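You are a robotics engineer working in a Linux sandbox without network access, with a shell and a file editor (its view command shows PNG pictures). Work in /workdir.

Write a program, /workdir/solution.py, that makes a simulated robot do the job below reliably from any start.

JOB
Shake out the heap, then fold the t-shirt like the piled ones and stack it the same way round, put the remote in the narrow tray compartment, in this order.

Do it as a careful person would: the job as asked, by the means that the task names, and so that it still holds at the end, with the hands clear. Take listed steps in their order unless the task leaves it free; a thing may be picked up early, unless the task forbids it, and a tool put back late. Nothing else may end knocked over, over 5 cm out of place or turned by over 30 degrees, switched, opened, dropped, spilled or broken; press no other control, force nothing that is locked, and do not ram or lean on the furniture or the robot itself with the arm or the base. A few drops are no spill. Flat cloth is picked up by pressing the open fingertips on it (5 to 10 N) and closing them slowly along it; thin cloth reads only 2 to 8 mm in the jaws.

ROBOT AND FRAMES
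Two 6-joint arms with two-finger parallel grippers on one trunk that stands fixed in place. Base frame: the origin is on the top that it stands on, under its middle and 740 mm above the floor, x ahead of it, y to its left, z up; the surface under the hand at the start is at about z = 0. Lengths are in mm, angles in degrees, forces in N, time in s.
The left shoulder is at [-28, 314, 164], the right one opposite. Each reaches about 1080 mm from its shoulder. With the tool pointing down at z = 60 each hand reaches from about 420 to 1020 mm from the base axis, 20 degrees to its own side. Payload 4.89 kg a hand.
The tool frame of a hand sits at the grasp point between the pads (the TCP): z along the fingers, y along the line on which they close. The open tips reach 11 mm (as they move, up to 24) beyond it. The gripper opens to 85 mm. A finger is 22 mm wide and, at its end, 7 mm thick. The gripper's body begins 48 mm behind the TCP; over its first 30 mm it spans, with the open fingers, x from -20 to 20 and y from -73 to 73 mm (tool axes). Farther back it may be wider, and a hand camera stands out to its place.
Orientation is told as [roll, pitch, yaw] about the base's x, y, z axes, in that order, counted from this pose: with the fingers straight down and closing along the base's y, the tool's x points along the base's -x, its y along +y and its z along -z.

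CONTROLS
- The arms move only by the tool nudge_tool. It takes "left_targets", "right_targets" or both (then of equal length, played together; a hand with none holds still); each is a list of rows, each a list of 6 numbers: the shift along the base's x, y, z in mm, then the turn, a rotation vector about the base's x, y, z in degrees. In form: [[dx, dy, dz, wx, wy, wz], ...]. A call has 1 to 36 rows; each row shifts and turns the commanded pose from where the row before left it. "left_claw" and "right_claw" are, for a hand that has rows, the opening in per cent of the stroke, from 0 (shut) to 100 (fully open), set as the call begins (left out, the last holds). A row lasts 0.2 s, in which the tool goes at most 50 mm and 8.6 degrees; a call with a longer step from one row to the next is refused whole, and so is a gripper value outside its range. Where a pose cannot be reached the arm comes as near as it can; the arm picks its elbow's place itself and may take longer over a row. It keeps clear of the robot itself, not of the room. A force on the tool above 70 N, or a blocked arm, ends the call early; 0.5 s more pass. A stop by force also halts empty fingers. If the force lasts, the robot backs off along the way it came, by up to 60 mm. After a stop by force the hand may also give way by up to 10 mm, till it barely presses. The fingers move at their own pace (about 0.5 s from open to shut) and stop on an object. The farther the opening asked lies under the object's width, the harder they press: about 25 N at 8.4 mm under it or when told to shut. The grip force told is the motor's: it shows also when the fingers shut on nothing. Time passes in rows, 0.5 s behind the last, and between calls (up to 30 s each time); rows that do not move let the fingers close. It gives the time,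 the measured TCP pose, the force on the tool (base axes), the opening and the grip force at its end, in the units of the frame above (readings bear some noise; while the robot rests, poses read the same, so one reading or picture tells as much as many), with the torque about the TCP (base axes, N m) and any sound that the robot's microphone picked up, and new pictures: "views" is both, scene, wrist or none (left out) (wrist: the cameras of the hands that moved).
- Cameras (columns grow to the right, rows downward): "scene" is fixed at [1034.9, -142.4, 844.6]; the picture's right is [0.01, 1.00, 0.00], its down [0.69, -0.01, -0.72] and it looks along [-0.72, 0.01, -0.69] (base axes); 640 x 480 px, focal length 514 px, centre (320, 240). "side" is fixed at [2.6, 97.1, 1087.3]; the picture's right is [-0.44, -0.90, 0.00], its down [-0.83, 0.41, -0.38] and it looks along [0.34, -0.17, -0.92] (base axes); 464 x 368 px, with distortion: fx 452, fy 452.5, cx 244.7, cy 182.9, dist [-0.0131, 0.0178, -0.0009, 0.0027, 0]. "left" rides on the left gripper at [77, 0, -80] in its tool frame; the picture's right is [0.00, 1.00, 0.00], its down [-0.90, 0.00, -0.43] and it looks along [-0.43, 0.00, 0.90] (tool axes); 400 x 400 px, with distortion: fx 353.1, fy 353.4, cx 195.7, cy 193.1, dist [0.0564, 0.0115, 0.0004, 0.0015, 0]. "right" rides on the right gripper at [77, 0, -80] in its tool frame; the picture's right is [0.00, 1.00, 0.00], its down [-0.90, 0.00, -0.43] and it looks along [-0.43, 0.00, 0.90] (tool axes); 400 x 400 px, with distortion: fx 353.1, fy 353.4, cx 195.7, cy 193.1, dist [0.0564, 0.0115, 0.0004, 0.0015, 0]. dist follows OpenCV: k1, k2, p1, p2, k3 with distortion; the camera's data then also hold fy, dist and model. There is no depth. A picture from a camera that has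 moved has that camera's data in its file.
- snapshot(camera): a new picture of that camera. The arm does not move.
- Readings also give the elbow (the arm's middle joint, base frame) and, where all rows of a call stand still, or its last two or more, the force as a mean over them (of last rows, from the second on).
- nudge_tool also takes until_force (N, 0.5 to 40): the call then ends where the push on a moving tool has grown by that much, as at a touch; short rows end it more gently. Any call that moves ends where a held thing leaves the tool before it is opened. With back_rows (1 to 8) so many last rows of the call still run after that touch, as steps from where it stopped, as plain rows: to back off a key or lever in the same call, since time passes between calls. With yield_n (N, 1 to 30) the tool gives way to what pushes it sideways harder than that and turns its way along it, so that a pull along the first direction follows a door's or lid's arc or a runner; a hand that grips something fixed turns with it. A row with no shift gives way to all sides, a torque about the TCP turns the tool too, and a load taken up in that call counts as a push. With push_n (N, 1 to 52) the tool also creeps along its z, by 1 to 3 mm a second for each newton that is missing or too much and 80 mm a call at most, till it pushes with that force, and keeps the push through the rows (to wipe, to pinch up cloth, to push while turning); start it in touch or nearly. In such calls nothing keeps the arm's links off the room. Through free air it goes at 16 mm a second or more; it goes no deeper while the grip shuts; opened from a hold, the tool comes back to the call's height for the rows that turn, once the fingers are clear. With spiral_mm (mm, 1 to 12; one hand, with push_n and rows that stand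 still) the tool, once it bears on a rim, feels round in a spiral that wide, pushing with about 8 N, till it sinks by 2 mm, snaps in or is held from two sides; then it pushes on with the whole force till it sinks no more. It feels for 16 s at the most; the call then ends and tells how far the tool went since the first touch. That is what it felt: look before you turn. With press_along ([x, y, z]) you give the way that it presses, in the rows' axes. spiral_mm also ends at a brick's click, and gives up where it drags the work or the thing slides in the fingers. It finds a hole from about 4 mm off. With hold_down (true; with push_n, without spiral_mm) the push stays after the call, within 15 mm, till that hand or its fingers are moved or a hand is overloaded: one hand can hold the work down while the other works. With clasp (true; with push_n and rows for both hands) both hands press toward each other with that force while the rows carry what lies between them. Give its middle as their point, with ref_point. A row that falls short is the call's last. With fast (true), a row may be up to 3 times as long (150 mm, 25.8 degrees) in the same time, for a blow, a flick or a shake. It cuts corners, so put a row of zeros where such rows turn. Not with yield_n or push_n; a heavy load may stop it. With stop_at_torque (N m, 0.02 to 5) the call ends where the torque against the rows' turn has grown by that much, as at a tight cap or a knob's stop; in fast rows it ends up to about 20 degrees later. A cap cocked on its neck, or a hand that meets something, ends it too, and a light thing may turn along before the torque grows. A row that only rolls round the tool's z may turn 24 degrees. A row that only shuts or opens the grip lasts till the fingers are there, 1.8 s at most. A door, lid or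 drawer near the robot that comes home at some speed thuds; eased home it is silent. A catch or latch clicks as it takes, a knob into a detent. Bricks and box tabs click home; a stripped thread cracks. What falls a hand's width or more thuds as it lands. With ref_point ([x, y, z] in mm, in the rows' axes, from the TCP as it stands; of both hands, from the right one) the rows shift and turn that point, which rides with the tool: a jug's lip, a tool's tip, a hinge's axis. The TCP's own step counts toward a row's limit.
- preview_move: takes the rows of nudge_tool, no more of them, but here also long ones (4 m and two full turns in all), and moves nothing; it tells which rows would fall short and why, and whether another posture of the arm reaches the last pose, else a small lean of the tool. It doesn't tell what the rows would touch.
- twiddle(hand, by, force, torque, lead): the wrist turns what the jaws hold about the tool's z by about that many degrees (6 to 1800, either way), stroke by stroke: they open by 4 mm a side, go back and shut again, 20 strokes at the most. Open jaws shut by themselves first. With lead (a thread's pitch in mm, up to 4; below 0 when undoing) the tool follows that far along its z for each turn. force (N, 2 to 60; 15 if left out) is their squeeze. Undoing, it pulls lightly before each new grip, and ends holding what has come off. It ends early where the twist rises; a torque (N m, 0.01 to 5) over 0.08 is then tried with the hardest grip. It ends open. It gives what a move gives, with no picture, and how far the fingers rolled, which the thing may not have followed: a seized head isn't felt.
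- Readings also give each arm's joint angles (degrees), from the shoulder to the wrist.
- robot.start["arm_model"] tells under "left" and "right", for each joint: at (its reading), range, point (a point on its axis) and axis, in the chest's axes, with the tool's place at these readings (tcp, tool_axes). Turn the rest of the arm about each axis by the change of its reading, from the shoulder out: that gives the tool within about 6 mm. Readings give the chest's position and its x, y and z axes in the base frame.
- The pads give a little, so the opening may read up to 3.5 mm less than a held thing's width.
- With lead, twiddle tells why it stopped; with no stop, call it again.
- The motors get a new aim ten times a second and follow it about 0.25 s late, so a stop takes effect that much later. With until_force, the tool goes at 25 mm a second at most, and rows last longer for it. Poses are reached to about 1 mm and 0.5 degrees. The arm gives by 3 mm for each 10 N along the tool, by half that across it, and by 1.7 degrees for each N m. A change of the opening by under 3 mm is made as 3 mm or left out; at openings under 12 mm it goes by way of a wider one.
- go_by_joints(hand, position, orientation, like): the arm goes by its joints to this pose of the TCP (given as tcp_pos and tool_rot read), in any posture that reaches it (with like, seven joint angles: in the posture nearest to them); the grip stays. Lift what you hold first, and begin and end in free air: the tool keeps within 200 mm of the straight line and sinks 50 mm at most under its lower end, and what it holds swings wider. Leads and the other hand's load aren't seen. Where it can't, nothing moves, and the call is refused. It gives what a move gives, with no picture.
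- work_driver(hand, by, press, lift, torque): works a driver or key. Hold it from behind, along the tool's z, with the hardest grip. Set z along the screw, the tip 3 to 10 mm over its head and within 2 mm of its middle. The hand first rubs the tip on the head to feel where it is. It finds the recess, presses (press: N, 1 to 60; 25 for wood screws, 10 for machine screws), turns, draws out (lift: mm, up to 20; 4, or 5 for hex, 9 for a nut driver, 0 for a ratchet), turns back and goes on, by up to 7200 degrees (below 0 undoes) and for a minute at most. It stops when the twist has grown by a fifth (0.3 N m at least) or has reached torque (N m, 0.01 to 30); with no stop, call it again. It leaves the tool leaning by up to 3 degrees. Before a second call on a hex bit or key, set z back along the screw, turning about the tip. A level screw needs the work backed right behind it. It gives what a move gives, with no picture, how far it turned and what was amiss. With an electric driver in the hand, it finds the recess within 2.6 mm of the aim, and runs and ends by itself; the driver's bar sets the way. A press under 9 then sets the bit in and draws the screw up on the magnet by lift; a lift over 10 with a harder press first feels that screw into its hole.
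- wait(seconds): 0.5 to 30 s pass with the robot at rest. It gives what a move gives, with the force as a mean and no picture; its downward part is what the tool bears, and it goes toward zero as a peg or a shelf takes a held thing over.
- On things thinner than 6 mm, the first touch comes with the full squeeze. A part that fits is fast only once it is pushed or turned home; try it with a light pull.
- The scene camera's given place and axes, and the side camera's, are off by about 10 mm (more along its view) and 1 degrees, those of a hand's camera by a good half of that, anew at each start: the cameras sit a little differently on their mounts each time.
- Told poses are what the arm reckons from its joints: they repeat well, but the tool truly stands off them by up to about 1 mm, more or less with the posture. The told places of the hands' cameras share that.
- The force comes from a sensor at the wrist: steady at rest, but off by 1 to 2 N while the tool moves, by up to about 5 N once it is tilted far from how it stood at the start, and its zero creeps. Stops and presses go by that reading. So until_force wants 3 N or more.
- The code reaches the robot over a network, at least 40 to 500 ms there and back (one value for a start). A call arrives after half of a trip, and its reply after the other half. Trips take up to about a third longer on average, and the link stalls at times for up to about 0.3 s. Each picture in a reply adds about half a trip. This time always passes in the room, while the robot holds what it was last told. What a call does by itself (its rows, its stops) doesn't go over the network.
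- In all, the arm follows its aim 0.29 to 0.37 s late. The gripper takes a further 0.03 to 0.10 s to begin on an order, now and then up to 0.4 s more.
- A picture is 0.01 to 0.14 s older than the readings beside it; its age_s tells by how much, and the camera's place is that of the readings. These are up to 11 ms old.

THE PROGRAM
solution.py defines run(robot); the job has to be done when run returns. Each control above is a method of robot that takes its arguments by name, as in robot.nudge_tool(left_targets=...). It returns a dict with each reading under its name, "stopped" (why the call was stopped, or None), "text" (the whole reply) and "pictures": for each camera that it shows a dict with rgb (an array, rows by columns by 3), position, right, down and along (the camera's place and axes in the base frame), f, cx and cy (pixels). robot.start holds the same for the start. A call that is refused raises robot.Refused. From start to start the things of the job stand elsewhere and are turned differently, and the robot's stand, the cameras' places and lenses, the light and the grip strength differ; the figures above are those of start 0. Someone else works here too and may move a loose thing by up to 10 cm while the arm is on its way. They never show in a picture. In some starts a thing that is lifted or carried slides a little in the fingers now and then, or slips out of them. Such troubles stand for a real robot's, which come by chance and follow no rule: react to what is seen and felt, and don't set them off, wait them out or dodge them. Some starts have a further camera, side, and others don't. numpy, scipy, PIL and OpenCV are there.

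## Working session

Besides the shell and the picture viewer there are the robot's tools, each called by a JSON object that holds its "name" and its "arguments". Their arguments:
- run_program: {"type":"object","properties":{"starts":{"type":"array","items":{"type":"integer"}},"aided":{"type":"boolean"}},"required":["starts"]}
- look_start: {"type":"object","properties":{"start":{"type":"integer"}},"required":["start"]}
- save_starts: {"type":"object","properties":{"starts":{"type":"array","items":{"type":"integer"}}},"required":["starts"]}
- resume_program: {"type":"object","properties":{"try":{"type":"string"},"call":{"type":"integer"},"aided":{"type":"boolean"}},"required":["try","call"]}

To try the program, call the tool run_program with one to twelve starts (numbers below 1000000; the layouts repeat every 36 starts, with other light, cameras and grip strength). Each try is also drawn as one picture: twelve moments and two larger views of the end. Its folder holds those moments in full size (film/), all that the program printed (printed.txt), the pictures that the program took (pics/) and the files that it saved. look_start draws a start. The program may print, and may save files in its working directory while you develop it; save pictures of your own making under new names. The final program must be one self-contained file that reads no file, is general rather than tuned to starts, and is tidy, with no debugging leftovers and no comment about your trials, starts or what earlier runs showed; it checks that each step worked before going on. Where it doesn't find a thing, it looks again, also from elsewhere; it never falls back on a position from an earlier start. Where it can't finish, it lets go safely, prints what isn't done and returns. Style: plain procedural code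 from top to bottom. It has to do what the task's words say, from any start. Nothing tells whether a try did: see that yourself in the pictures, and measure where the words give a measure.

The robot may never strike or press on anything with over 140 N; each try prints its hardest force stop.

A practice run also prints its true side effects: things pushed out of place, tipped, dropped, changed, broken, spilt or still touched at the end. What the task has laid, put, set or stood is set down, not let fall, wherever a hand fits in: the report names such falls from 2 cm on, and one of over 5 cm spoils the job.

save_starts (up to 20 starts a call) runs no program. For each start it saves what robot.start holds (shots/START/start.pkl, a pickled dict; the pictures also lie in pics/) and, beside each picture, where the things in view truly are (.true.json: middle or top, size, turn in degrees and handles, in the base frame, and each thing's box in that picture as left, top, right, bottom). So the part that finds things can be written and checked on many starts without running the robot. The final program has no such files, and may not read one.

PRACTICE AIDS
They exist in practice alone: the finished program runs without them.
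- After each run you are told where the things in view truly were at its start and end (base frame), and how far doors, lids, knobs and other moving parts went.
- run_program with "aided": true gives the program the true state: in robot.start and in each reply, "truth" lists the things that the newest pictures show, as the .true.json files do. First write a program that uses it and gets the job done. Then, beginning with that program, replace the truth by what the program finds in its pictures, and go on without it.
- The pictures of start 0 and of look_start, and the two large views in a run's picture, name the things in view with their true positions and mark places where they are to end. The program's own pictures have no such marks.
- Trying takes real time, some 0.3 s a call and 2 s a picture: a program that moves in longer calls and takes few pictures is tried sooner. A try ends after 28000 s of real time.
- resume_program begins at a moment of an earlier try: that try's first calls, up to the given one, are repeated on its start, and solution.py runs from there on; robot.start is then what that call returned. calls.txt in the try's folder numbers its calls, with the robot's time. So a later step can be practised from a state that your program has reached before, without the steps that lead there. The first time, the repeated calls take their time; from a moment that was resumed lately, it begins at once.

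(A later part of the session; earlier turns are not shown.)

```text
truly, at the end (base frame, mm): teal t-shirt middle [301.0, -213.0, 6.0], its own corners (two of the hem, then the upper outer ends) [[233.0, 9.0, 10.0], [363.0, -132.0, 15.0], [164.0, -416.0, 2.0], [495.0, -124.0, 8.0]], the middle of its top edge [380.0, -352.0, 3.0], 61% lying open; remote middle [447.0, -535.0, 13.0], turned 79.0 degrees; narrow tray compartment top [450.0, 262.0, 4.0], turned 104.0 degrees; folded t-shirt middle [285.0, 223.0, 35.0], turned 105.0 degrees; show tray middle [319.0, 229.0, 12.0], turned 104.0 degrees; folded t-shirt middle [277.0, 214.0, 14.0], turned 104.0 degrees
lie flat
  let go         c=147 t=344 w=2292 | l [214, 37, 247, 1, 0, 0] F=[0, 0, -1] o=51.6 g=0 | r [215, -445, 248, 1, 32, -11] F=[-1, 0, 0] o=51.3 g=0 | 
Traceback (most recent call last):
  File "solution.py", line 1058, in run
    steps[0][0]()
    ~~~~~~~~~~~^^
  File "solution.py", line 1047, in do_shirt
    fold_and_stack(*shake_out())
                    ~~~~~~~~~^^
  File "solution.py", line 840, in shake_out
    raise Setback("the shirt would not lie flat")
<run_path>.Setback: the shirt would not lie flat

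Setback in folding and stacking the shirt: the shirt would not lie flat
  let go         c=149 t=346 w=2295 | l [214, 37, 247, 1, 0, 0] F=[0, 0, 0] o=58.3 g=0 | r [215, -445, 248, 1, 32, -11] F=[-1, 0, 0] o=58.3 g=0 | 
Traceback (most recent call last):
  File "solution.py", line 1058, in run
    steps[0][0]()
    ~~~~~~~~~~~^^
  File "solution.py", line 1047, in do_shirt
    fold_and_stack(*shake_out())
                    ~~~~~~~~~^^
  File "solution.py", line 840, in shake_out
    raise Setback("the shirt would not lie flat")
<run_path>.Setback: the shirt would not lie flat

Setback in folding and stacking the shirt: the shirt would not lie flat
  let go         c=151 t=348 w=2298 | l [214, 37, 247, 1, 0, 0] F=[0, 0, -1] o=65.5 g=0 | r [215, -445, 248, 1, 32, -11] F=[-1, 0, 0] o=65.2 g=0 | 
Traceback (most recent call last):
  File "solution.py", line 1058, in run
    steps[0][0]()
    ~~~~~~~~~~~^^
  File "solution.py", line 1047, in do_shirt
    fold_and_stack(*shake_out())
                    ~~~~~~~~~^^
  File "solution.py", line 840, in shake_out
    raise Setback("the shirt would not lie flat")
<run_path>.Setback: the shirt would not lie flat

Setback in folding and stacking the shirt: the shirt would not lie flat
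  let go         c=153 t=351 w=2301 | l [214, 37, 247, 1, 0, 0] F=[0, 0, 0] o=72.5 g=0 | r [215, -445, 248, 1, 32, -11] F=[-1, -1, 0] o=72.5 g=0 | 
Traceback (most recent call last):
  File "solution.py", line 1058, in run
    steps[0][0]()
    ~~~~~~~~~~~^^
  File "solution.py", line 1047, in do_shirt
    fold_and_stack(*shake_out())
                    ~~~~~~~~~^^
  File "solution.py", line 840, in shake_out
    raise Setback("the shirt would not lie flat")
<run_path>.Setback: the shirt would not lie flat

Not done: folding and stacking the shirt, putting the remote in the tray
  end            c=156 t=356 w=2308 | l [450, 470, 281, -20, 0, 0] F=[0, 0, 0] o=79.2 g=0 | r [450, -479, 299, 40, 0, 0] F=[0, 0, 0] o=80.3 g=0 |

start 7: the program ran to its end; ended at 534 s after 237 calls; force stops 0; side effects: none; picture: runs/013_start7/film.png
truly, at the start (base frame, mm): teal t-shirt middle [353.0, -186.0, 32.0], its own corners (two of the hem, then the upper outer ends) [[268.0, -201.0, 2.0], [345.0, -182.0, 1.0], [401.0, -284.0, 1.0], [296.0, -112.0, 1.0]], the middle of its top edge [443.0, -213.0, 2.0], 20% lying open; remote middle [439.0, -484.0, 13.0], turned 94.0 degrees; narrow tray compartment top [461.0, 243.0, 4.0], turned 99.0 degrees; show tray middle [328.0, 222.0, 12.0], turned 99.0 degrees; folded t-shirt middle [294.0, 220.0, 35.0], turned 99.0 degrees; folded t-shirt middle [284.0, 210.0, 14.0], turned 98.0 degrees
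truly, at the end (base frame, mm): teal t-shirt middle [315.0, 220.0, 61.0], its own corners (two of the hem, then the upper outer ends) [[244.0, 165.0, 51.0], [216.0, 261.0, 47.0], [294.0, 154.0, 67.0], [257.0, 270.0, 66.0]], the middle of its top edge [209.0, 184.0, 47.0], 25% lying open; remote middle [467.0, 245.0, 17.0], turned 98.0 degrees; narrow tray compartment top [464.0, 243.0, 4.0], turned 99.0 degrees; folded t-shirt middle [296.0, 220.0, 35.0], turned 100.0 degrees; show tray middle [330.0, 223.0, 12.0], turned 99.0 degrees; folded t-shirt middle [287.0, 211.0, 14.0], turned 98.0 degrees
^^^^^^^^^^^^^^^^^^^^^^^^^^^^^
  File "solution.py", line 328, in travel
    return follow(best[1], jaws)
  File "solution.py", line 271, in follow
    raise Setback("the arms have no room for a move")
<run_path>.Setback: the arms have no room for a move

   TRAY c=210 pile [301.4 216.6  14. ] [237. 204.] print [338. 218.] tray [330.7 222.7   9. ] comp [464.  243.9   9. ]
      true [('narrow', [464.0, 243.0, 4.0], 99.0)] [([315.0, 220.0, 61.0], [[424.0, 176.0, 65.0], [380.0, 316.0, 72.0], [190.0, 270.0, 61.0], [236.0, 109.0, 52.0]], [209.0, 184.0, 47.0])]
Setback in putting the remote in the tray: the arms have no room for a move
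  let go         c=220 t=502 w=2237 | l [450, 471, 280, -20, 0, 0] F=[-1, 0, 0] o=85.0 g=0 | r [476, 1, 458, 0, 25, 0] F=[1, 0, 0] o=85.3 g=0 | 
^^^^^^^^^^^^^^^^^^^^^^^^^^^^^^^^^^^^^^
  File "solution.py", line 1098, in outer
    out = inner(*a, **k)
  File "solution.py", line 444, in take_picture
    travel({hand: view, other: PARKED[other]}, {hand: 85.0})
    ~~~~~~^^^^^^^^^^^^^^^^^^^^^^^^^^^^^^^^^^^^^^^^^^^^^^^^^^
  File "solution.py", line 328, in travel
    return follow(best[1], jaws)
  File "solution.py", line 271, in follow
    raise Setback("the arms have no room for a move")
<run_path>.Setback: the arms have no room for a move

   TRAY c=224 pile [301.2 216.4  13.7] [237. 204.] print [337. 218.] tray [329.5 222.2   8.7] comp [463.  242.6   8.7]
      true [('narrow', [464.0, 243.0, 4.0], 99.0)] [([315.0, 220.0, 61.0], [[424.0, 176.0, 65.0], [380.0, 316.0, 72.0], [190.0, 270.0, 61.0], [236.0, 109.0, 52.0]], [209.0, 184.0, 47.0])]
Setback in putting the remote in the tray: the arms have no room for a move
  let go         c=234 t=528 w=2280 | l [450, 470, 280, -20, 0, 0] F=[0, 0, 0] o=85.0 g=0 | r [476, 0, 458, 0, 25, 0] F=[0, 0, 0] o=85.3 g=0 | 
^^^^^^^^^^^^^^^^^^^^^^^^^^^^^^^^^^^^^^
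  File "solution.py", line 1098, in outer
    out = inner(*a, **k)
  File "solution.py", line 444, in take_picture
    travel({hand: view, other: PARKED[other]}, {hand: 85.0})
    ~~~~~~^^^^^^^^^^^^^^^^^^^^^^^^^^^^^^^^^^^^^^^^^^^^^^^^^^
  File "solution.py", line 328, in travel
    return follow(best[1], jaws)
  File "solution.py", line 271, in follow
    raise Setback("the arms have no room for a move")
<run_path>.Setback: the arms have no room for a move

Not done: putting the remote in the tray
  end            c=237 t=534 w=2289 | l [450, 470, 280, -20, 0, 0] F=[0, 0, 0] o=85.0 g=0 | r [450, -480, 300, 40, 0, 0] F=[0, 0, 1] o=85.3 g=0 |

start 8: the program ran to its end; ended at 440 s after 176 calls; force stops 2, the hardest at 70 N; side effects: none; picture: runs/013_start8/film.png
truly, at the start (base frame, mm): teal t-shirt middle [353.0, -186.0, 32.0], its own corners (two of the hem, then the upper outer ends) [[268.0, -201.0, 2.0], [345.0, -182.0, 1.0], [401.0, -284.0, 1.0], [296.0, -112.0, 1.0]], the middle of its top edge [443.0, -213.0, 2.0], 20% lying open; remote middle [482.0, -498.0, 13.0], turned 63.0 degrees; narrow tray compartment top [484.0, 206.0, 4.0], turned 88.0 degrees; folded t-shirt middle [315.0, 215.0, 35.0], turned 89.0 degrees; show tray middle [349.0, 211.0, 12.0], turned 88.0 degrees; folded t-shirt middle [307.0, 214.0, 14.0], turned 87.0 degrees
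truly, at the end (base frame, mm): teal t-shirt middle [333.0, 210.0, 62.0], its own corners (two of the hem, then the upper outer ends) [[230.0, 178.0, 54.0], [241.0, 262.0, 47.0], [297.0, 181.0, 75.0], [336.0, 265.0, 58.0]], the middle of its top edge [228.0, 176.0, 62.0], 24% lying open; remote middle [487.0, 208.0, 17.0], turned 88.0 degrees; narrow tray compartment top [485.0, 207.0, 4.0], turned 88.0 degrees; folded t-shirt middle [316.0, 215.0, 35.0], turned 89.0 degrees; show tray middle [350.0, 211.0, 12.0], turned 88.0 degrees; folded t-shirt middle [308.0, 215.0, 14.0], turned 87.0 degrees
     body [ 135.1 -145.9   -0.3] misfit 4.1
   FOLD SIDE -1
  pinch True     c=136 t=331 w=2069 | l [157, -289, 9, -180, 35, 0] F=[1, 3, 6] o=3.5 g=22 | r [435, -380, 10, 15, 44, 11] F=[-2, 0, 3] o=2.4 g=22 | 
  release        c=137 t=336 w=2126 | l [157, -175, 11, -180, 6, 12] F=[0, 0, 4] o=3.5 g=22 | r [436, -108, 11, 15, 7, 11] F=[-1, -2, 2] o=2.4 g=22 | 
  LOOK 10        c=141 t=347 w=2179 | l [449, 469, 279, -20, 0, 0] F=[0, 0, 0] o=21.7 g=0 | r [451, -165, 457, 0, 25, 0] F=[0, 0, 0] o=85.0 g=0 | 
      own [[177, -142, 30], [212, -167, 8], [461, -163, 12], [437, -92, 38]] neck [545, -145, 2] open 0.39 top 41.0
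      area 55632 print 0
      strip [ 562.  -132.3    3.5] size [414. 147.]
  pinch True     c=145 t=358 w=2248 | l [184, -115, 16, -87, -3, 45] F=[1, 1, 8] o=4.5 g=21 | r [172, -210, 12, 109, -8, 23] F=[-1, 0, 3] o=4.9 g=21 | 
  release        c=146 t=363 w=2323 | l [468, -98, 35, -86, 34, 22] F=[2, 2, 3] o=3.5 g=22 | r [492, -191, 34, 109, 36, -18] F=[1, 1, 1] o=3.8 g=22 | 
   TRAY c=150 pile [316. 215.   0.] [228. 186.] print [358. 212.] tray [348. 211.  -2.] comp [482.9 206.3  -2. ]
      true [('narrow', [484.0, 207.0, 4.0], 88.0)] []
  LOOK 11        c=152 t=378 w=2368 | l [450, 469, 280, -20, 0, 0] F=[0, 1, 1] o=85.0 g=0 | r [451, -165, 458, 0, 25, 0] F=[0, 0, 0] o=85.0 g=0 | 
      own [[535, -126, 12], [441, -139, 24], [454, -166, 9], [429, -100, 25]] neck [539, -148, 1] open 0.21 top 59.0
      area 29924 print 0
      strip [ 5.523e+02 -1.353e+02  5.000e-01] size [212. 158.]
  pinch True     c=156 t=387 w=2430 | l [355, -90, 11, -89, -1, 24] F=[3, -1, 8] o=8.0 g=21 | r [365, -186, 11, 90, 0, -24] F=[1, 1, 7] o=7.3 g=14 | 
  release        c=158 t=396 w=2528 | l [397, 265, 57, -90, 13, 0] F=[-2, -1, 7] o=7.7 g=22 | r [406, 166, 61, 89, -19, -34] F=[-2, 1, 11] o=7.3 g=14 | 
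   TRAY c=162 pile [315.3 216.6   2.1] [230. 208.] print [354. 194.] tray [347.7 211.8  -1.9] comp [482.6 207.3  -1.9]
      true [('narrow', [484.0, 207.0, 4.0], 88.0)] [([333.0, 210.0, 62.0], [[419.0, 140.0, 67.0], [415.0, 283.0, 70.0], [248.0, 312.0, 56.0], [225.0, 130.0, 63.0]], [228.0, 176.0, 62.0])]
   REMOTE [ 481.4 -497.2   63.4] [([482.0, -498.0, 13.0], 63.0)]
  remote down    c=170 t=426 w=2594 | l [449, 470, 280, -20, 0, 0] F=[0, 0, 0] o=85.0 g=0 | r [485, 207, 46, 88, 0, 0] F=[0, 0, -1] o=39.9 g=22 | 
Done.
  end            c=176 t=440 w=2620 | l [450, 470, 279, -20, 0, 0] F=[0, 0, 0] o=85.0 g=0 | r [450, -480, 301, 40, 0, 0] F=[0, 1, -1] o=47.2 g=0 |

start 9: the program ran to its end; ended at 370 s after 152 calls; force stops 0; side effects: none; picture: runs/013_start9/film.png
truly, at the start (base frame, mm): teal t-shirt middle [355.0, -209.0, 32.0], its own corners (two of the hem, then the upper outer ends) [[345.0, -252.0, 1.0], [326.0, -203.0, 2.0], [343.0, -96.0, 1.0], [409.0, -247.0, 1.0]], the middle of its top edge [357.0, -174.0, 43.0], 19% lying open; remote middle [444.0, -527.0, 13.0], turned 77.0 degrees; narrow tray compartment top [480.0, 271.0, 4.0], turned 86.0 degrees
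truly, at the end (base frame, mm): teal t-shirt middle [339.0, -119.0, 4.0], its own corners (two of the hem, then the upper outer ends) [[194.0, -264.0, 20.0], [194.0, 36.0, 8.0], [446.0, 110.0, 8.0], [468.0, -269.0, 17.0]], the middle of its top edge [536.0, -123.0, 2.0], 84% lying open; remote middle [444.0, -527.0, 13.0], turned 77.0 degrees; narrow tray compartment top [480.0, 271.0, 4.0], turned 86.0 degrees; folded t-shirt middle [311.0, 285.0, 35.0], turned 87.0 degrees; show tray middle [345.0, 280.0, 12.0], turned 86.0 degrees; folded t-shirt middle [304.0, 287.0, 14.0], turned 85.0 degrees
t lie flat
  let go         c=143 t=357 w=2406 | l [170, 26, 247, 0, 13, 0] F=[0, 0, -1] o=58.5 g=0 | r [170, -253, 247, 0, 26, 22] F=[1, 1, 0] o=58.5 g=0 | 
Traceback (most recent call last):
  File "solution.py", line 1058, in run
    steps[0][0]()
    ~~~~~~~~~~~^^
  File "solution.py", line 1047, in do_shirt
    fold_and_stack(*shake_out())
                    ~~~~~~~~~^^
  File "solution.py", line 840, in shake_out
    raise Setback("the shirt would not lie flat")
<run_path>.Setback: the shirt would not lie flat

Setback in folding and stacking the shirt: the shirt would not lie flat
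  let go         c=145 t=359 w=2408 | l [170, 26, 247, 0, 13, 0] F=[0, 0, -1] o=65.2 g=0 | r [170, -253, 247, 0, 26, 22] F=[1, 2, 0] o=65.2 g=0 | 
Traceback (most recent call last):
  File "solution.py", line 1058, in run
    steps[0][0]()
    ~~~~~~~~~~~^^
  File "solution.py", line 1047, in do_shirt
    fold_and_stack(*shake_out())
                    ~~~~~~~~~^^
  File "solution.py", line 840, in shake_out
    raise Setback("the shirt would not lie flat")
<run_path>.Setback: the shirt would not lie flat

Setback in folding and stacking the shirt: the shirt would not lie flat
  let go         c=147 t=362 w=2411 | l [170, 26, 247, 0, 13, 0] F=[0, 0, -1] o=72.5 g=0 | r [170, -253, 247, 0, 26, 22] F=[1, 1, 0] o=72.5 g=0 | 
Traceback (most recent call last):
  File "solution.py", line 1058, in run
    steps[0][0]()
    ~~~~~~~~~~~^^
  File "solution.py", line 1047, in do_shirt
    fold_and_stack(*shake_out())
                    ~~~~~~~~~^^
  File "solution.py", line 840, in shake_out
    raise Setback("the shirt would not lie flat")
<run_path>.Setback: the shirt would not lie flat

Setback in folding and stacking the shirt: the shirt would not lie flat
  let go         c=149 t=364 w=2415 | l [170, 26, 247, 0, 13, 0] F=[0, 0, -1] o=79.2 g=0 | r [170, -253, 247, 0, 26, 22] F=[1, 2, 1] o=79.2 g=0 | 
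Traceback (most recent call last):
  File "solution.py", line 1058, in run
    steps[0][0]()
    ~~~~~~~~~~~^^
  File "solution.py", line 1047, in do_shirt
    fold_and_stack(*shake_out())
                    ~~~~~~~~~^^
  File "solution.py", line 840, in shake_out
    raise Setback("the shirt would not lie flat")
<run_path>.Setback: the shirt would not lie flat

Not done: folding and stacking the shirt, putting the remote in the tray
  end            c=152 t=370 w=2423 | l [450, 469, 280, -20, 0, 0] F=[0, -1, 0] o=85.2 g=0 | r [450, -480, 299, 40, 0, 0] F=[0, 0, 0] o=85.2 g=0 |

start 10: the program ran to its end; ended at 359 s after 152 calls; force stops 0; side effects: none; picture: runs/013_start10/film.png
truly, at the start (base frame, mm): teal t-shirt middle [355.0, -209.0, 32.0], its own corners (two of the hem, then the upper outer ends) [[345.0, -252.0, 1.0], [326.0, -203.0, 2.0], [343.0, -96.0, 1.0], [409.0, -247.0, 1.0]], the middle of its top edge [357.0, -174.0, 43.0], 19% lying open; remote middle [417.0, -517.0, 13.0], turned 88.0 degrees; narrow tray compartment top [479.0, 236.0, 4.0], turned 96.0 degrees; folded t-shirt middle [311.0, 220.0, 35.0], turned 97.0 degrees; show tray middle [345.0, 221.0, 12.0], turned 96.0 degrees; folded t-shirt middle [301.0, 212.0, 14.0], turned 95.0 degrees
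truly, at the end (base frame, mm): teal t-shirt middle [248.0, -200.0, 9.0], its own corners (two of the hem, then the upper outer ends) [[389.0, -52.0, 4.0], [180.0, 38.0, 16.0], [337.0, -238.0, 8.0], [373.0, -325.0, 8.0]], the middle of its top edge [198.0, -403.0, 18.0], 52% lying open; remote middle [417.0, -517.0, 13.0], turned 88.0 degrees; narrow tray compartment top [479.0, 236.0, 4.0], turned 96.0 degrees; folded t-shirt middle [311.0, 220.0, 35.0], turned 97.0 degrees; show tray middle [345.0, 221.0, 12.0], turned 96.0 degrees; folded t-shirt middle [301.0, 212.0, 14.0], turned 95.0 degrees
d not lie flat
  let go         c=143 t=346 w=2284 | l [170, 42, 126, 0, 13, 0] F=[0, -1, 1] o=36.7 g=0 | r [171, -406, 127, 0, 51, 0] F=[1, 1, 1] o=37.2 g=0 | 
Traceback (most recent call last):
  File "solution.py", line 1058, in run
    steps[0][0]()
    ~~~~~~~~~~~^^
  File "solution.py", line 1047, in do_shirt
    fold_and_stack(*shake_out())
                    ~~~~~~~~~^^
  File "solution.py", line 840, in shake_out
    raise Setback("the shirt would not lie flat")
<run_path>.Setback: the shirt would not lie flat

Setback in folding and stacking the shirt: the shirt would not lie flat
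  let go         c=145 t=348 w=2287 | l [170, 42, 187, 0, 13, 0] F=[1, -1, 1] o=43.6 g=0 | r [171, -405, 187, 0, 51, 0] F=[2, 0, 1] o=44.4 g=0 | 
Traceback (most recent call last):
  File "solution.py", line 1058, in run
    steps[0][0]()
    ~~~~~~~~~~~^^
  File "solution.py", line 1047, in do_shirt
    fold_and_stack(*shake_out())
                    ~~~~~~~~~^^
  File "solution.py", line 840, in shake_out
    raise Setback("the shirt would not lie flat")
<run_path>.Setback: the shirt would not lie flat

Setback in folding and stacking the shirt: the shirt would not lie flat
  let go         c=147 t=350 w=2291 | l [170, 42, 246, 0, 13, 0] F=[0, -1, 1] o=50.8 g=0 | r [170, -405, 247, 0, 51, 0] F=[2, 0, 0] o=51.3 g=0 | 
Traceback (most recent call last):
  File "solution.py", line 1058, in run
    steps[0][0]()
    ~~~~~~~~~~~^^
  File "solution.py", line 1047, in do_shirt
    fold_and_stack(*shake_out())
                    ~~~~~~~~~^^
  File "solution.py", line 840, in shake_out
    raise Setback("the shirt would not lie flat")
<run_path>.Setback: the shirt would not lie flat

Setback in folding and stacking the shirt: the shirt would not lie flat
  let go         c=149 t=352 w=2294 | l [170, 42, 246, 0, 13, 0] F=[0, -1, 1] o=57.6 g=0 | r [170, -405, 247, 0, 52, 0] F=[1, 0, 1] o=58.3 g=0 | 
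Traceback (most recent call last):
  File "solution.py", line 1058, in run
    steps[0][0]()
    ~~~~~~~~~~~^^
  File "solution.py", line 1047, in do_shirt
    fold_and_stack(*shake_out())
                    ~~~~~~~~~^^
  File "solution.py", line 840, in shake_out
    raise Setback("the shirt would not lie flat")
<run_path>.Setback: the shirt would not lie flat

Not done: folding and stacking the shirt, putting the remote in the tray
  end            c=152 t=359 w=2303 | l [450, 470, 281, -20, 0, 0] F=[1, -1, 1] o=64.9 g=0 | r [449, -480, 301, 40, 0, 0] F=[0, 0, 0] o=65.1 g=0 |

start 11: the program ran to its end; ended at 404 s after 152 calls; force stops 0; side effects: none; picture: runs/013_start11/film.png
truly, at the start (base frame, mm): teal t-shirt middle [355.0, -209.0, 32.0], its own corners (two of the hem, then the upper outer ends) [[345.0, -252.0, 1.0], [326.0, -203.0, 2.0], [343.0, -96.0, 1.0], [409.0, -247.0, 1.0]], the middle of its top edge [357.0, -174.0, 43.0], 19% lying open; remote middle [486.0, -523.0, 13.0], turned 105.0 degrees; narrow tray compartment top [473.0, 258.0, 4.0], turned 101.0 degrees; folded t-shirt middle [306.0, 230.0, 35.0], turned 101.0 degrees; folded t-shirt middle [298.0, 220.0, 14.0], turned 100.0 degrees; show tray middle [341.0, 233.0, 12.0], turned 101.0 degrees
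truly, at the end (base frame, mm): teal t-shirt middle [263.0, -213.0, 9.0], its own corners (two of the hem, then the upper outer ends) [[428.0, -83.0, 5.0], [178.0, 32.0, 2.0], [319.0, -242.0, 28.0], [389.0, -353.0, 6.0]], the middle of its top edge [192.0, -409.0, 31.0], 62% lying open; remote middle [486.0, -523.0, 13.0], turned 105.0 degrees; narrow tray compartment top [473.0, 258.0, 4.0], turned 101.0 degrees; folded t-shirt middle [306.0, 230.0, 35.0], turned 101.0 degrees; show tray middle [341.0, 233.0, 12.0], turned 101.0 degrees; folded t-shirt middle [298.0, 220.0, 14.0], turned 100.0 degrees
would not lie flat
  let go         c=143 t=388 w=2395 | l [169, 49, 247, 0, 13, 0] F=[0, 0, 0] o=58.0 g=0 | r [169, -409, 247, 0, 52, 0] F=[2, 0, 0] o=57.6 g=0 | 
Traceback (most recent call last):
  File "solution.py", line 1058, in run
    steps[0][0]()
    ~~~~~~~~~~~^^
  File "solution.py", line 1047, in do_shirt
    fold_and_stack(*shake_out())
                    ~~~~~~~~~^^
  File "solution.py", line 840, in shake_out
    raise Setback("the shirt would not lie flat")
<run_path>.Setback: the shirt would not lie flat

Setback in folding and stacking the shirt: the shirt would not lie flat
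  let go         c=145 t=391 w=2399 | l [169, 49, 247, 0, 13, 0] F=[0, 0, 0] o=64.7 g=0 | r [169, -409, 247, 0, 52, 0] F=[2, 0, 0] o=64.7 g=0 | 
Traceback (most recent call last):
  File "solution.py", line 1058, in run
    steps[0][0]()
    ~~~~~~~~~~~^^
  File "solution.py", line 1047, in do_shirt
    fold_and_stack(*shake_out())
                    ~~~~~~~~~^^
  File "solution.py", line 840, in shake_out
    raise Setback("the shirt would not lie flat")
<run_path>.Setback: the shirt would not lie flat

Setback in folding and stacking the shirt: the shirt would not lie flat
  let go         c=147 t=394 w=2403 | l [169, 49, 247, 0, 13, 0] F=[0, 0, 0] o=72.0 g=0 | r [169, -409, 247, 0, 52, 0] F=[2, 0, 0] o=72.0 g=0 | 
Traceback (most recent call last):
  File "solution.py", line 1058, in run
    steps[0][0]()
    ~~~~~~~~~~~^^
  File "solution.py", line 1047, in do_shirt
    fold_and_stack(*shake_out())
                    ~~~~~~~~~^^
  File "solution.py", line 840, in shake_out
    raise Setback("the shirt would not lie flat")
<run_path>.Setback: the shirt would not lie flat

Setback in folding and stacking the shirt: the shirt would not lie flat
  let go         c=149 t=397 w=2407 | l [169, 49, 247, 0, 13, 0] F=[1, 0, 0] o=78.8 g=0 | r [169, -409, 247, 0, 52, 0] F=[2, 0, 0] o=78.8 g=0 | 
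Traceback (most recent call last):
  File "solution.py", line 1058, in run
    steps[0][0]()
    ~~~~~~~~~~~^^
  File "solution.py", line 1047, in do_shirt
    fold_and_stack(*shake_out())
                    ~~~~~~~~~^^
  File "solution.py", line 840, in shake_out
    raise Setback("the shirt would not lie flat")
<run_path>.Setback: the shirt would not lie flat

Not done: folding and stacking the shirt, putting the remote in the tray
  end            c=152 t=403 w=2416 | l [450, 470, 280, -20, 0, 0] F=[0, 0, 0] o=85.2 g=0 | r [451, -479, 300, 40, 0, 0] F=[0, 0, -1] o=85.2 g=0 |
```

```bash
cd /workdir && ls && wc -l p/*.py && cat mk.sh && cat p/dev.py && cat p/10_head.py p/20_arms.py
```

```text
mk.sh
p
p_old
pics
runs
shots
solution.py
src
start0
tools
viz
   60 p/10_head.py
  234 p/20_arms.py
  131 p/30_hands.py
  199 p/40_eyes.py
  124 p/50_shapes.py
  204 p/60_shirt.py
   64 p/70_remote.py
   52 p/80_run.py
   90 p/dev.py
   32 p/e10.py
   48 p/e8.py
   22 p/e9.py
 1260 total
#!/bin/bash
cd /workdir/p
if [ $# = 0 ]; then set -- [1-8]0_*.py dev.py; fi
if [ "$1" = final ]; then set -- [1-8]0_*.py; fi
cat "$@" > ../solution.py


# ==== development logging
import time as _time, pickle as _pickle, traceback as _tb
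_wall = _time.time()
_n = [0]
MOST_HOLDS = 8


def _truth(name="teal"):
    t = state["reading"].get("truth") or []
    return [x for x in (t if isinstance(t, list) else t.get("things", [])) if name in x["name"]]


def _r(a):
    return np.round(np.asarray(a, float), 0).astype(int).tolist()


def _note(tag):
    r = state["reading"]
    print("  %-14s c=%d t=%.0f w=%.0f" % (tag, _n[0], r["t"], _time.time() - _wall), *["%s %s F=%s o=%.1f g=%.0f" % (h[0], _r(pose_now(h)), _r(r[h + "_wrist_force"]), r[h + "_opening"], r[h + "_grip_force"]) for h in HANDS], (r.get("stopped") or "")[:40], sep=" | ")


def _wrap(name, after=None, before=None):
    inner = globals()[name]

    def outer(*a, **k):
        if before:
            before(*a, **k)
        out = inner(*a, **k)
        if after:
            after(out, *a, **k)
        return out
    globals()[name] = outer


def _after_look(shirt, *a):
    k = state["looks"] = state.get("looks", 0) + 1
    t = _truth()
    _note("LOOK %d" % k)
    if t:
        print("      own", _r(t[0]["own_corners"]), "neck", _r(t[0]["neck"]), "open", t[0]["lies_open"], "top", t[0]["top_z"])
    print("      area %d print %d" % (len(shirt["cells"]) * 4, shirt["print"]))
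    _pickle.dump({"picture": state["last picture"], "truth": t, "call": _n[0], "state": {k: v for k, v in state.items() if k not in ("robot", "reading", "last picture")}}, open("look%02d.pkl" % k, "wb"))


def _after_tray(out):
    k = state["trays"] = state.get("trays", 0) + 1
    print("   TRAY c=%d pile" % _n[0], np.round(out[0], 1), np.round(out[1]), "print", np.round(out[2]), "tray", np.round(state["tray"], 1), "comp", np.round(state["compartment"], 1))
    print("      true", [(x["name"][:6], x.get("centre", x.get("top")), x.get("yaw")) for n in ("folded", "tray") for x in _truth(n)], [(x["centre"], x["corners"], x["neck"]) for x in _truth() if x["centre"][1] > 120])
    _pickle.dump({"picture": state["last picture"], "truth": _truth(""), "state": {k: v for k, v in state.items() if k not in ("robot", "reading", "last picture")}}, open("tray%02d.pkl" % k, "wb"))


def _count(robot):
    class Counted:
        Refused = robot.Refused
        start = robot.start

        def nudge_tool(self, **k):
            _n[0] += 1
            return robot.nudge_tool(**k)

        def snapshot(self, **k):
            _n[0] += 1
            return robot.snapshot(**k)
    return Counted()


_wrap("take_picture", lambda p, *a, **k: state.__setitem__("last picture", p))
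_wrap("look_at_shirt", _after_look)
_wrap("find_tray", _after_tray)
_wrap("find_remote", lambda out: print("   REMOTE", np.round(out, 1), [(x["centre"], x["yaw"]) for x in _truth("remote")]))
_wrap("least_squares", lambda fit, f, *a, **k: print("      calib n=%d max %.1f" % (len(k["args"][0]), np.abs(fit.fun).max()), np.round(fit.fun[:-6] * 0.7, 1)) if f is landmark_misfits else None)
_wrap("calibrate", lambda out, hand: (print("   MOUNT", hand, np.round(state["mount"][hand], 2)), _note("calibrated")))
_wrap("pinch", lambda ok, spots, *a: _note("pinch %s" % ok))
_wrap("pull_taut", lambda out, most: _note("taut %.0f" % hold_now()[2]), lambda most: _note("slack %.0f" % hold_now()[2]))
_wrap("release", None, lambda *a, **k: _note("release"))
_wrap("find_hem", lambda out, s: state.__setitem__("hem", (np.round(out[0]), round(float(out[1]), 2))))
_wrap("fit_body", lambda out, *a: print("      body", np.round(out[0], 1), "misfit %.1f" % out[1]))
_wrap("choose_hold", lambda out, s: print("      hem", state["hem"], "HOLD", out and (out[1], _r(out[0]["left"][0]), _r(out[0]["right"][0]))))
_wrap("fold_side", None, lambda s, f, side, *a: print("   FOLD SIDE", side))
_wrap("strip_frame", lambda f, s, *a: print("      strip", np.round(f, 1), "size", np.round(np.ptp(local(s["cells"], f), axis=0))))
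_wrap("set_remote_down", None, lambda: _note("remote down"))
_wrap("let_go", None, lambda: (_note("let go"), print(_tb.format_exc()[-500:])))
_run = run


def run(robot):
    _run(_count(robot))
    _note("end")
"""Shake out a heaped t-shirt, fold it, stack it on the pile, and put the remote in the tray."""
import cv2
import numpy as np
from scipy.optimize import least_squares
from scipy.spatial import cKDTree
from scipy.spatial.transform import Rotation

HANDS = ("left", "right")
SIDE = {"left": 1.0, "right": -1.0}
UP = np.array([0.0, 0.0, 1.0])
FREE = (np.nan, np.nan)
state = {}


class Setback(Exception):
    """A step did not work, and the job has to be taken up again from a fresh look."""


# ---------------------------------------------------------------- plane geometry
# A frame is [x, y, bearing]. In it, u runs along the bearing and v to the left of that.

def unit(v):
    return v / np.maximum(np.linalg.norm(v, axis=-1, keepdims=True), 1e-9)


def heading(degrees):
    return np.array([np.cos(np.radians(degrees)), np.sin(np.radians(degrees))])


def bearing(v):
    return np.degrees(np.arctan2(v[1], v[0]))


def wrapped(degrees, period=360.0):
    return (degrees + period / 2) % period - period / 2


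def local(points, frame):
    return (points - frame[:2]) @ np.c_[heading(frame[2]), heading(frame[2] + 90)]


def placed(uv, frame):
    return frame[:2] + np.asarray(uv, float) @ np.array([heading(frame[2]), heading(frame[2] + 90)])


def box_around(points):
    """The smallest box round the points: a frame at its middle along its longer side, and its size."""
    middle, size, angle = cv2.minAreaRect(points.astype(np.float32))
    return np.r_[middle, angle + 90 * (size[0] < size[1])], np.sort(size)[::-1]


def box_corners(frame, size):
    return placed(np.array([[-1, -1], [1, -1], [1, 1], [-1, 1]]) * size / 2, frame)


def beyond_box(points, frame, size):
    """How far each point lies outside the box."""
    return (np.abs(local(points, frame)) - size / 2).max(axis=-1)


# ---------------------------------------------------------------- the arms
# A pose is [x, y, z, yaw, lean x, lean y] of the shut fingertips: the tool points down, is turned by
# the yaw, and its wrist then leans toward the vector (lean x, lean y) by that length in degrees.

ARM_FOOT = np.array([60.0, -420.0, 164.0])
UPPER_ARM, FOREARM, WRIST_OFFSET, WRIST_LINK, HAND_LENGTH = 425.0, 392.0, 134.0, 100.0, 242.0
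TIP_LENGTH = 24.0
WALL_X, TABLE_FRONT = -222.0, 555.0
POLE = np.vstack([np.linspace([0, 0, 80], [-100, 0, 800], 14), [[0, 0, 30], [25, 0, 90], [-60, 0, 80]]])
POLE_RADII = np.r_[np.full(14, 26.0), 52, 35, 40]
LIMBS = [(2, 70), (3, 65), (7, 50), (3, 62), (7, 45), (3, 45), (3, 45), (4, 44), (3, 25), (2, 26), (1, 22), (2, 12)]
RADII = np.repeat([radius for _, radius in LIMBS], [count for count, _ in LIMBS]).astype(float)
LEANS = np.array([(13.0 * (i + j % 2 / 2), 11.3 * j) for i in range(-6, 7) for j in range(-6, 7)])
LEANS = LEANS[np.linalg.norm(LEANS, axis=1) < 67]


def pose_at(xy, z, yaw, lean=FREE):
    return np.array([xy[0], xy[1], z, yaw, lean[0], lean[1]], float)


def swing(lean):
    lean = np.atleast_2d(lean)
    return Rotation.from_rotvec(np.c_[-lean[:, 1], lean[:, 0], np.zeros(len(lean))], degrees=True)


def tool_axes(poses):
    """The tool's axes (columns, in the base frame) for each pose."""
    poses = np.atleast_2d(poses)
    twist = Rotation.from_rotvec(np.outer(poses[:, 3], UP), degrees=True)
    return (swing(poses[:, 4:]) * twist).as_matrix() * [-1, 1, -1]


def pose_now(hand):
    reading = state["reading"]
    turn = Rotation.from_euler("xyz", reading[hand + "_tool_rot"], degrees=True)
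    up = turn.apply(UP)
    lean = unit(up[:2]) * np.degrees(np.arccos(np.clip(up[2], -1, 1)))
    yaw = (swing(lean).inv() * turn).as_rotvec(degrees=True)[0, 2]
    joints = reading[hand + "_joint angles"]
    yaw += 360 * np.round((SIDE[hand] * (joints[6] - joints[0]) - yaw) / 360)
    return np.r_[reading[hand + "_tcp_pos"] - TIP_LENGTH * up, yaw, lean]


def least_gap(a, a_radii, b, b_radii):
    """The least distance between two sets of balls."""
    square = (a * a).sum(-1)[..., :, None] + (b * b).sum(-1)[..., None, :] - 2 * a @ np.swapaxes(b, -1, -2)
    return (np.sqrt(np.maximum(square, 0)) - a_radii[:, None] - b_radii).min(axis=(-1, -2))


def arm_shape(hand, poses):
    """For each pose: the arm as balls, and the room in mm that its limits and the fixtures leave it."""
    poses = np.atleast_2d(poses) * [1, -SIDE[hand], 1, -SIDE[hand], 1, -SIDE[hand]]
    x, y, z = np.moveaxis(tool_axes(poses), 2, 0)
    tcp = poses[:, :3] - TIP_LENGTH * z
    wrist = tcp - HAND_LENGTH * z
    away = wrist - ARM_FOOT
    radius = np.hypot(away[:, 0], away[:, 1])
    pan = np.arctan2(away[:, 1], away[:, 0]) - np.arcsin(WRIST_OFFSET / np.maximum(radius, WRIST_OFFSET))
    ahead = np.c_[np.cos(pan), np.sin(pan), np.zeros(len(pan))]
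    aside = np.cross(UP, ahead)
    out = unit(np.cross(z, aside))
    fore = wrist - WRIST_LINK * out - WRIST_OFFSET * aside
    span = np.linalg.norm(fore - ARM_FOOT, axis=1)
    bend = np.arccos(np.clip((span ** 2 + UPPER_ARM ** 2 - FOREARM ** 2) / (2 * span * UPPER_ARM), -1, 1))
    lift = np.arctan2(fore[:, 2] - ARM_FOOT[2], ((fore - ARM_FOOT) * ahead).sum(1)) + bend
    elbow = ARM_FOOT + UPPER_ARM * (np.cos(lift)[:, None] * ahead + np.sin(lift)[:, None] * UP)
    foot = np.broadcast_to(ARM_FOOT, tcp.shape)
    ends = [(foot - 100 * UP, foot), (foot, foot + 153 * aside), (foot + 138 * aside, elbow + 138 * aside),
            (elbow + 153 * aside, elbow), (elbow + 7 * aside, fore + 7 * aside), (fore, fore + 134 * aside),
            (wrist - 110 * out, wrist), (wrist - 10 * z, tcp - 95 * z),
            (tcp - 55 * z - 32 * y, tcp - 55 * z + 32 * y), (tcp + 55 * x - 110 * z, tcp + 85 * x - 92 * z),
            (tcp - 52 * x - 100 * z,) * 2, (tcp - 22 * y, tcp + 22 * y)]
    balls = np.concatenate([np.linspace(*pair, count, axis=1) for pair, (count, _) in zip(ends, LIMBS)], axis=1)
    balls *= [1, -SIDE[hand], 1]

    roll = np.degrees(np.arctan2((np.cross(x, out) * z).sum(1), -(x * out).sum(1)))
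    roll += 360 * np.round((np.degrees(pan) - poses[:, 3] - roll) / 360)
    limb, size = balls[:, 5:], RADII[5:]
    cabinet = np.maximum(0, (limb - [530, -570, 230]) * [-1, 1, 1])
    table = np.maximum(0, limb[:, :-8, ::2] - [TABLE_FRONT, 0])
    room = np.min([
        (limb[..., 0] - size).min(1) - WALL_X + 10,
        (np.linalg.norm(cabinet, axis=2) - size).min(1),
        (np.linalg.norm(table, axis=2) - size[:-8]).min(1) + 15,
        least_gap(limb, size, POLE, POLE_RADII) + 10,
        least_gap(balls[:, :12], RADII[:12], balls[:, 25:], RADII[25:]),
        least_gap(balls[:, 15:25], RADII[15:25], balls[:, 32:], RADII[32:]) + 10,
        1.5 * (UPPER_ARM + FOREARM + 8 - span), span - 105, radius - 150,
        3 * (177 - np.abs(roll)), 300 * (0.99 - np.abs((z * aside).sum(1)) ** 2)], axis=0)
    return balls, room


def crowding(room):
    """What it costs to leave an arm so little room."""
    return (np.maximum(0, 55 - room) / 12) ** 2 + 8 * np.maximum(0, 28 - room)


def room_for(paths):
    """The least room left along paths of equal length; a hand without one stays where it is."""
    shapes = {hand: arm_shape(hand, paths.get(hand, pose_now(hand))) for hand in HANDS}
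    between = least_gap(shapes["left"][0], RADII, shapes["right"][0], RADII)
    return np.min([between] + [shapes[hand][1] for hand in paths], axis=0)


def best_poses(options, hover=0.0):
    """From {hand: (poses, costs)}, the poses that suit the arms best together, and their cost.
    Each has to leave room also when it is higher by hover."""
    kept = {}
    for hand in HANDS:
        poses, costs = options.get(hand, (pose_now(hand)[None], np.zeros(1)))
        balls, room = arm_shape(hand, poses)
        if hand in options:
            costs = costs + crowding(np.minimum(room, arm_shape(hand, shifted(poses, z=hover))[1]))
        order = np.argsort(costs)[:30]
        kept[hand] = poses[order], balls[order], costs[order]
    gaps = least_gap(kept["left"][1][:, None], RADII, kept["right"][1][None], RADII)
    total = kept["left"][2][:, None] + kept["right"][2] + crowding(gaps)
    pick = dict(zip(HANDS, np.unravel_index(total.argmin(), total.shape)))
    return {hand: kept[hand][0][pick[hand]] for hand in options}, total.min()


def cheapest_chain(costs, leans):
    """Picks one lean for each key pose, so that the costs and the changes of lean stay low."""
    total, came_from = costs[0], []
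    for k in range(1, len(costs)):
        steps = total[:, None] + ((leans[k - 1][:, None] - leans[k][None]) ** 2).sum(2) / 250
        came_from.append(steps.argmin(0))
        total = steps.min(0) + costs[k]
    chain = [total.argmin()]
    for back in came_from[::-1]:
        chain.append(back[chain[-1]])
    return chain[::-1]


def plan(ways, step=45.5, loose=False):
    """Rows of poses along each hand's waypoints. Leans are chosen where a waypoint leaves them FREE,
    on the way to such a waypoint, and with loose on the way to all."""
    keys = {hand: [pose_now(hand)] for hand in ways}
    given = {hand: [True] for hand in ways}
    for k in range(max(map(len, ways.values()))):
        legs = {hand: (keys[hand][-1], way[min(k, len(way) - 1)]) for hand, way in ways.items()}
        length = max(max(np.linalg.norm((b - a)[:3]) / step, np.linalg.norm(np.nan_to_num(b - a)[3:]) / 8)
                     for a, b in legs.values())
        count = max(1, int(np.ceil(length / 2)))
        if length == 0 and k < max(map(len, ways.values())) - 1 and all(np.isnan(b[4]) for _, b in legs.values()):
            continue
        for hand, (a, b) in legs.items():
            ends = np.where(np.isnan(a), b, a), b
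            keys[hand] += list(np.linspace(*ends, count + 1)[1:])
            fixed = not np.isnan(b[4])
            given[hand] += [fixed and not loose and not np.isnan(a[4])] * (count - 1) + [fixed]

    choices, balls, costs = {}, {}, {}
    for hand in ways:
        choices[hand] = [key[None] if fixed else np.c_[np.tile(key[:4], (len(LEANS), 1)), LEANS]
                         for key, fixed in zip(keys[hand], given[hand])]
        cuts = np.cumsum([len(c) for c in choices[hand]])[:-1]
        every = np.vstack(choices[hand])
        shape, room = arm_shape(hand, every)
        low = every[:, 2] < 40
        if low.any():
            room[low] = np.minimum(room[low], arm_shape(hand, shifted(every[low], z=60))[1])
        balls[hand] = np.split(shape, cuts)
        costs[hand] = np.split(crowding(room) + (every[:, 4:] ** 2).sum(1) / 1500, cuts)
    chosen = {hand: [arm_shape(hand, pose_now(hand))[0][0]] * len(keys[next(iter(ways))])
              for hand in HANDS if hand not in ways}
    for hand in list(ways) * len(ways):
        other = chosen.get(HANDS[hand == "left"])
        extra = [0 if other is None else crowding(least_gap(b, RADII, other[k], RADII))
                 for k, b in enumerate(balls[hand])]
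        chain = cheapest_chain([c + e for c, e in zip(costs[hand], extra)], [c[:, 4:] for c in choices[hand]])
        chosen[hand] = [b[i] for b, i in zip(balls[hand], chain)]
        keys[hand] = [c[i] for c, i in zip(choices[hand], chain)]

    paths = {hand: [] for hand in ways}
    for k in range(1, len(keys[next(iter(ways))])):
        legs = {hand: keys[hand][k - 1:k + 1] for hand in ways}
        count = int(np.ceil(max(max(np.linalg.norm((b - a)[:3]) / step, np.linalg.norm(turns_along([a, b])) / 8.2)
                                for a, b in legs.values()) - 0.01))
        for hand, (a, b) in legs.items():
            paths[hand] += list(np.linspace(a, b, max(count, not paths[hand]) + 1)[1:])
    return {hand: np.array(path) for hand, path in paths.items()}


def turns_along(poses):
    axes = Rotation.from_matrix(tool_axes(np.array(poses)))
    return (axes[1:] * axes[:-1].inv()).as_rotvec(degrees=True)


def play(paths, jaws=None, **options):
    """Runs rows of poses. jaws gives openings in mm."""
    count = len(next(iter(paths.values())))
    for first in range(0, count, 36):
        call = dict(options)
        for hand, path in paths.items():
            poses = np.vstack([pose_now(hand) if first == 0 else path[first - 1], path[first:first + 36]])
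            tcp = poses[:, :3] - TIP_LENGTH * tool_axes(poses)[:, :, 2]
            call[hand + "_targets"] = np.c_[np.diff(tcp, axis=0), turns_along(poses)].tolist()
            if first == 0 and hand in (jaws or {}):
                call[hand + "_claw"] = min(100.0, jaws[hand] / 0.85)
                state["shut"][hand] = jaws[hand] == 0
        state["reading"] = state["robot"].nudge_tool(**call)
        if state["reading"]["stopped"]:
            break
    return state["reading"]


def follow(paths, jaws=None, **options):
    """Runs rows of poses if they leave the arms room, and makes sure that the hands got to the end."""
    if room_for(paths).min() < min(12, room_for({hand: pose_now(hand) for hand in paths}).min() - 3):
        raise Setback("the arms have no room for a move")
    reading = play(paths, jaws, **options)
    miss = max(np.linalg.norm(pose_now(hand)[:3] - path[-1, :3]) for hand, path in paths.items())
    if miss > 12:
        raise Setback("a move fell short: %s" % (reading["stopped"] or "out of reach"))
    return reading


def move(ways, jaws=None, step=45.5, loose=False, **options):
    return follow(plan(ways, step, loose), jaws, **options)


def rest(hands, jaws=None, rows=1, **options):
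    return play({hand: np.tile(pose_now(hand), (rows, 1)) for hand in hands}, jaws, **options)


def shifted(pose, xy=(0, 0), z=0.0):
    return pose + np.r_[xy, z, 0, 0, 0]


def opening(hand):
    return state["reading"][hand + "_opening"]
```

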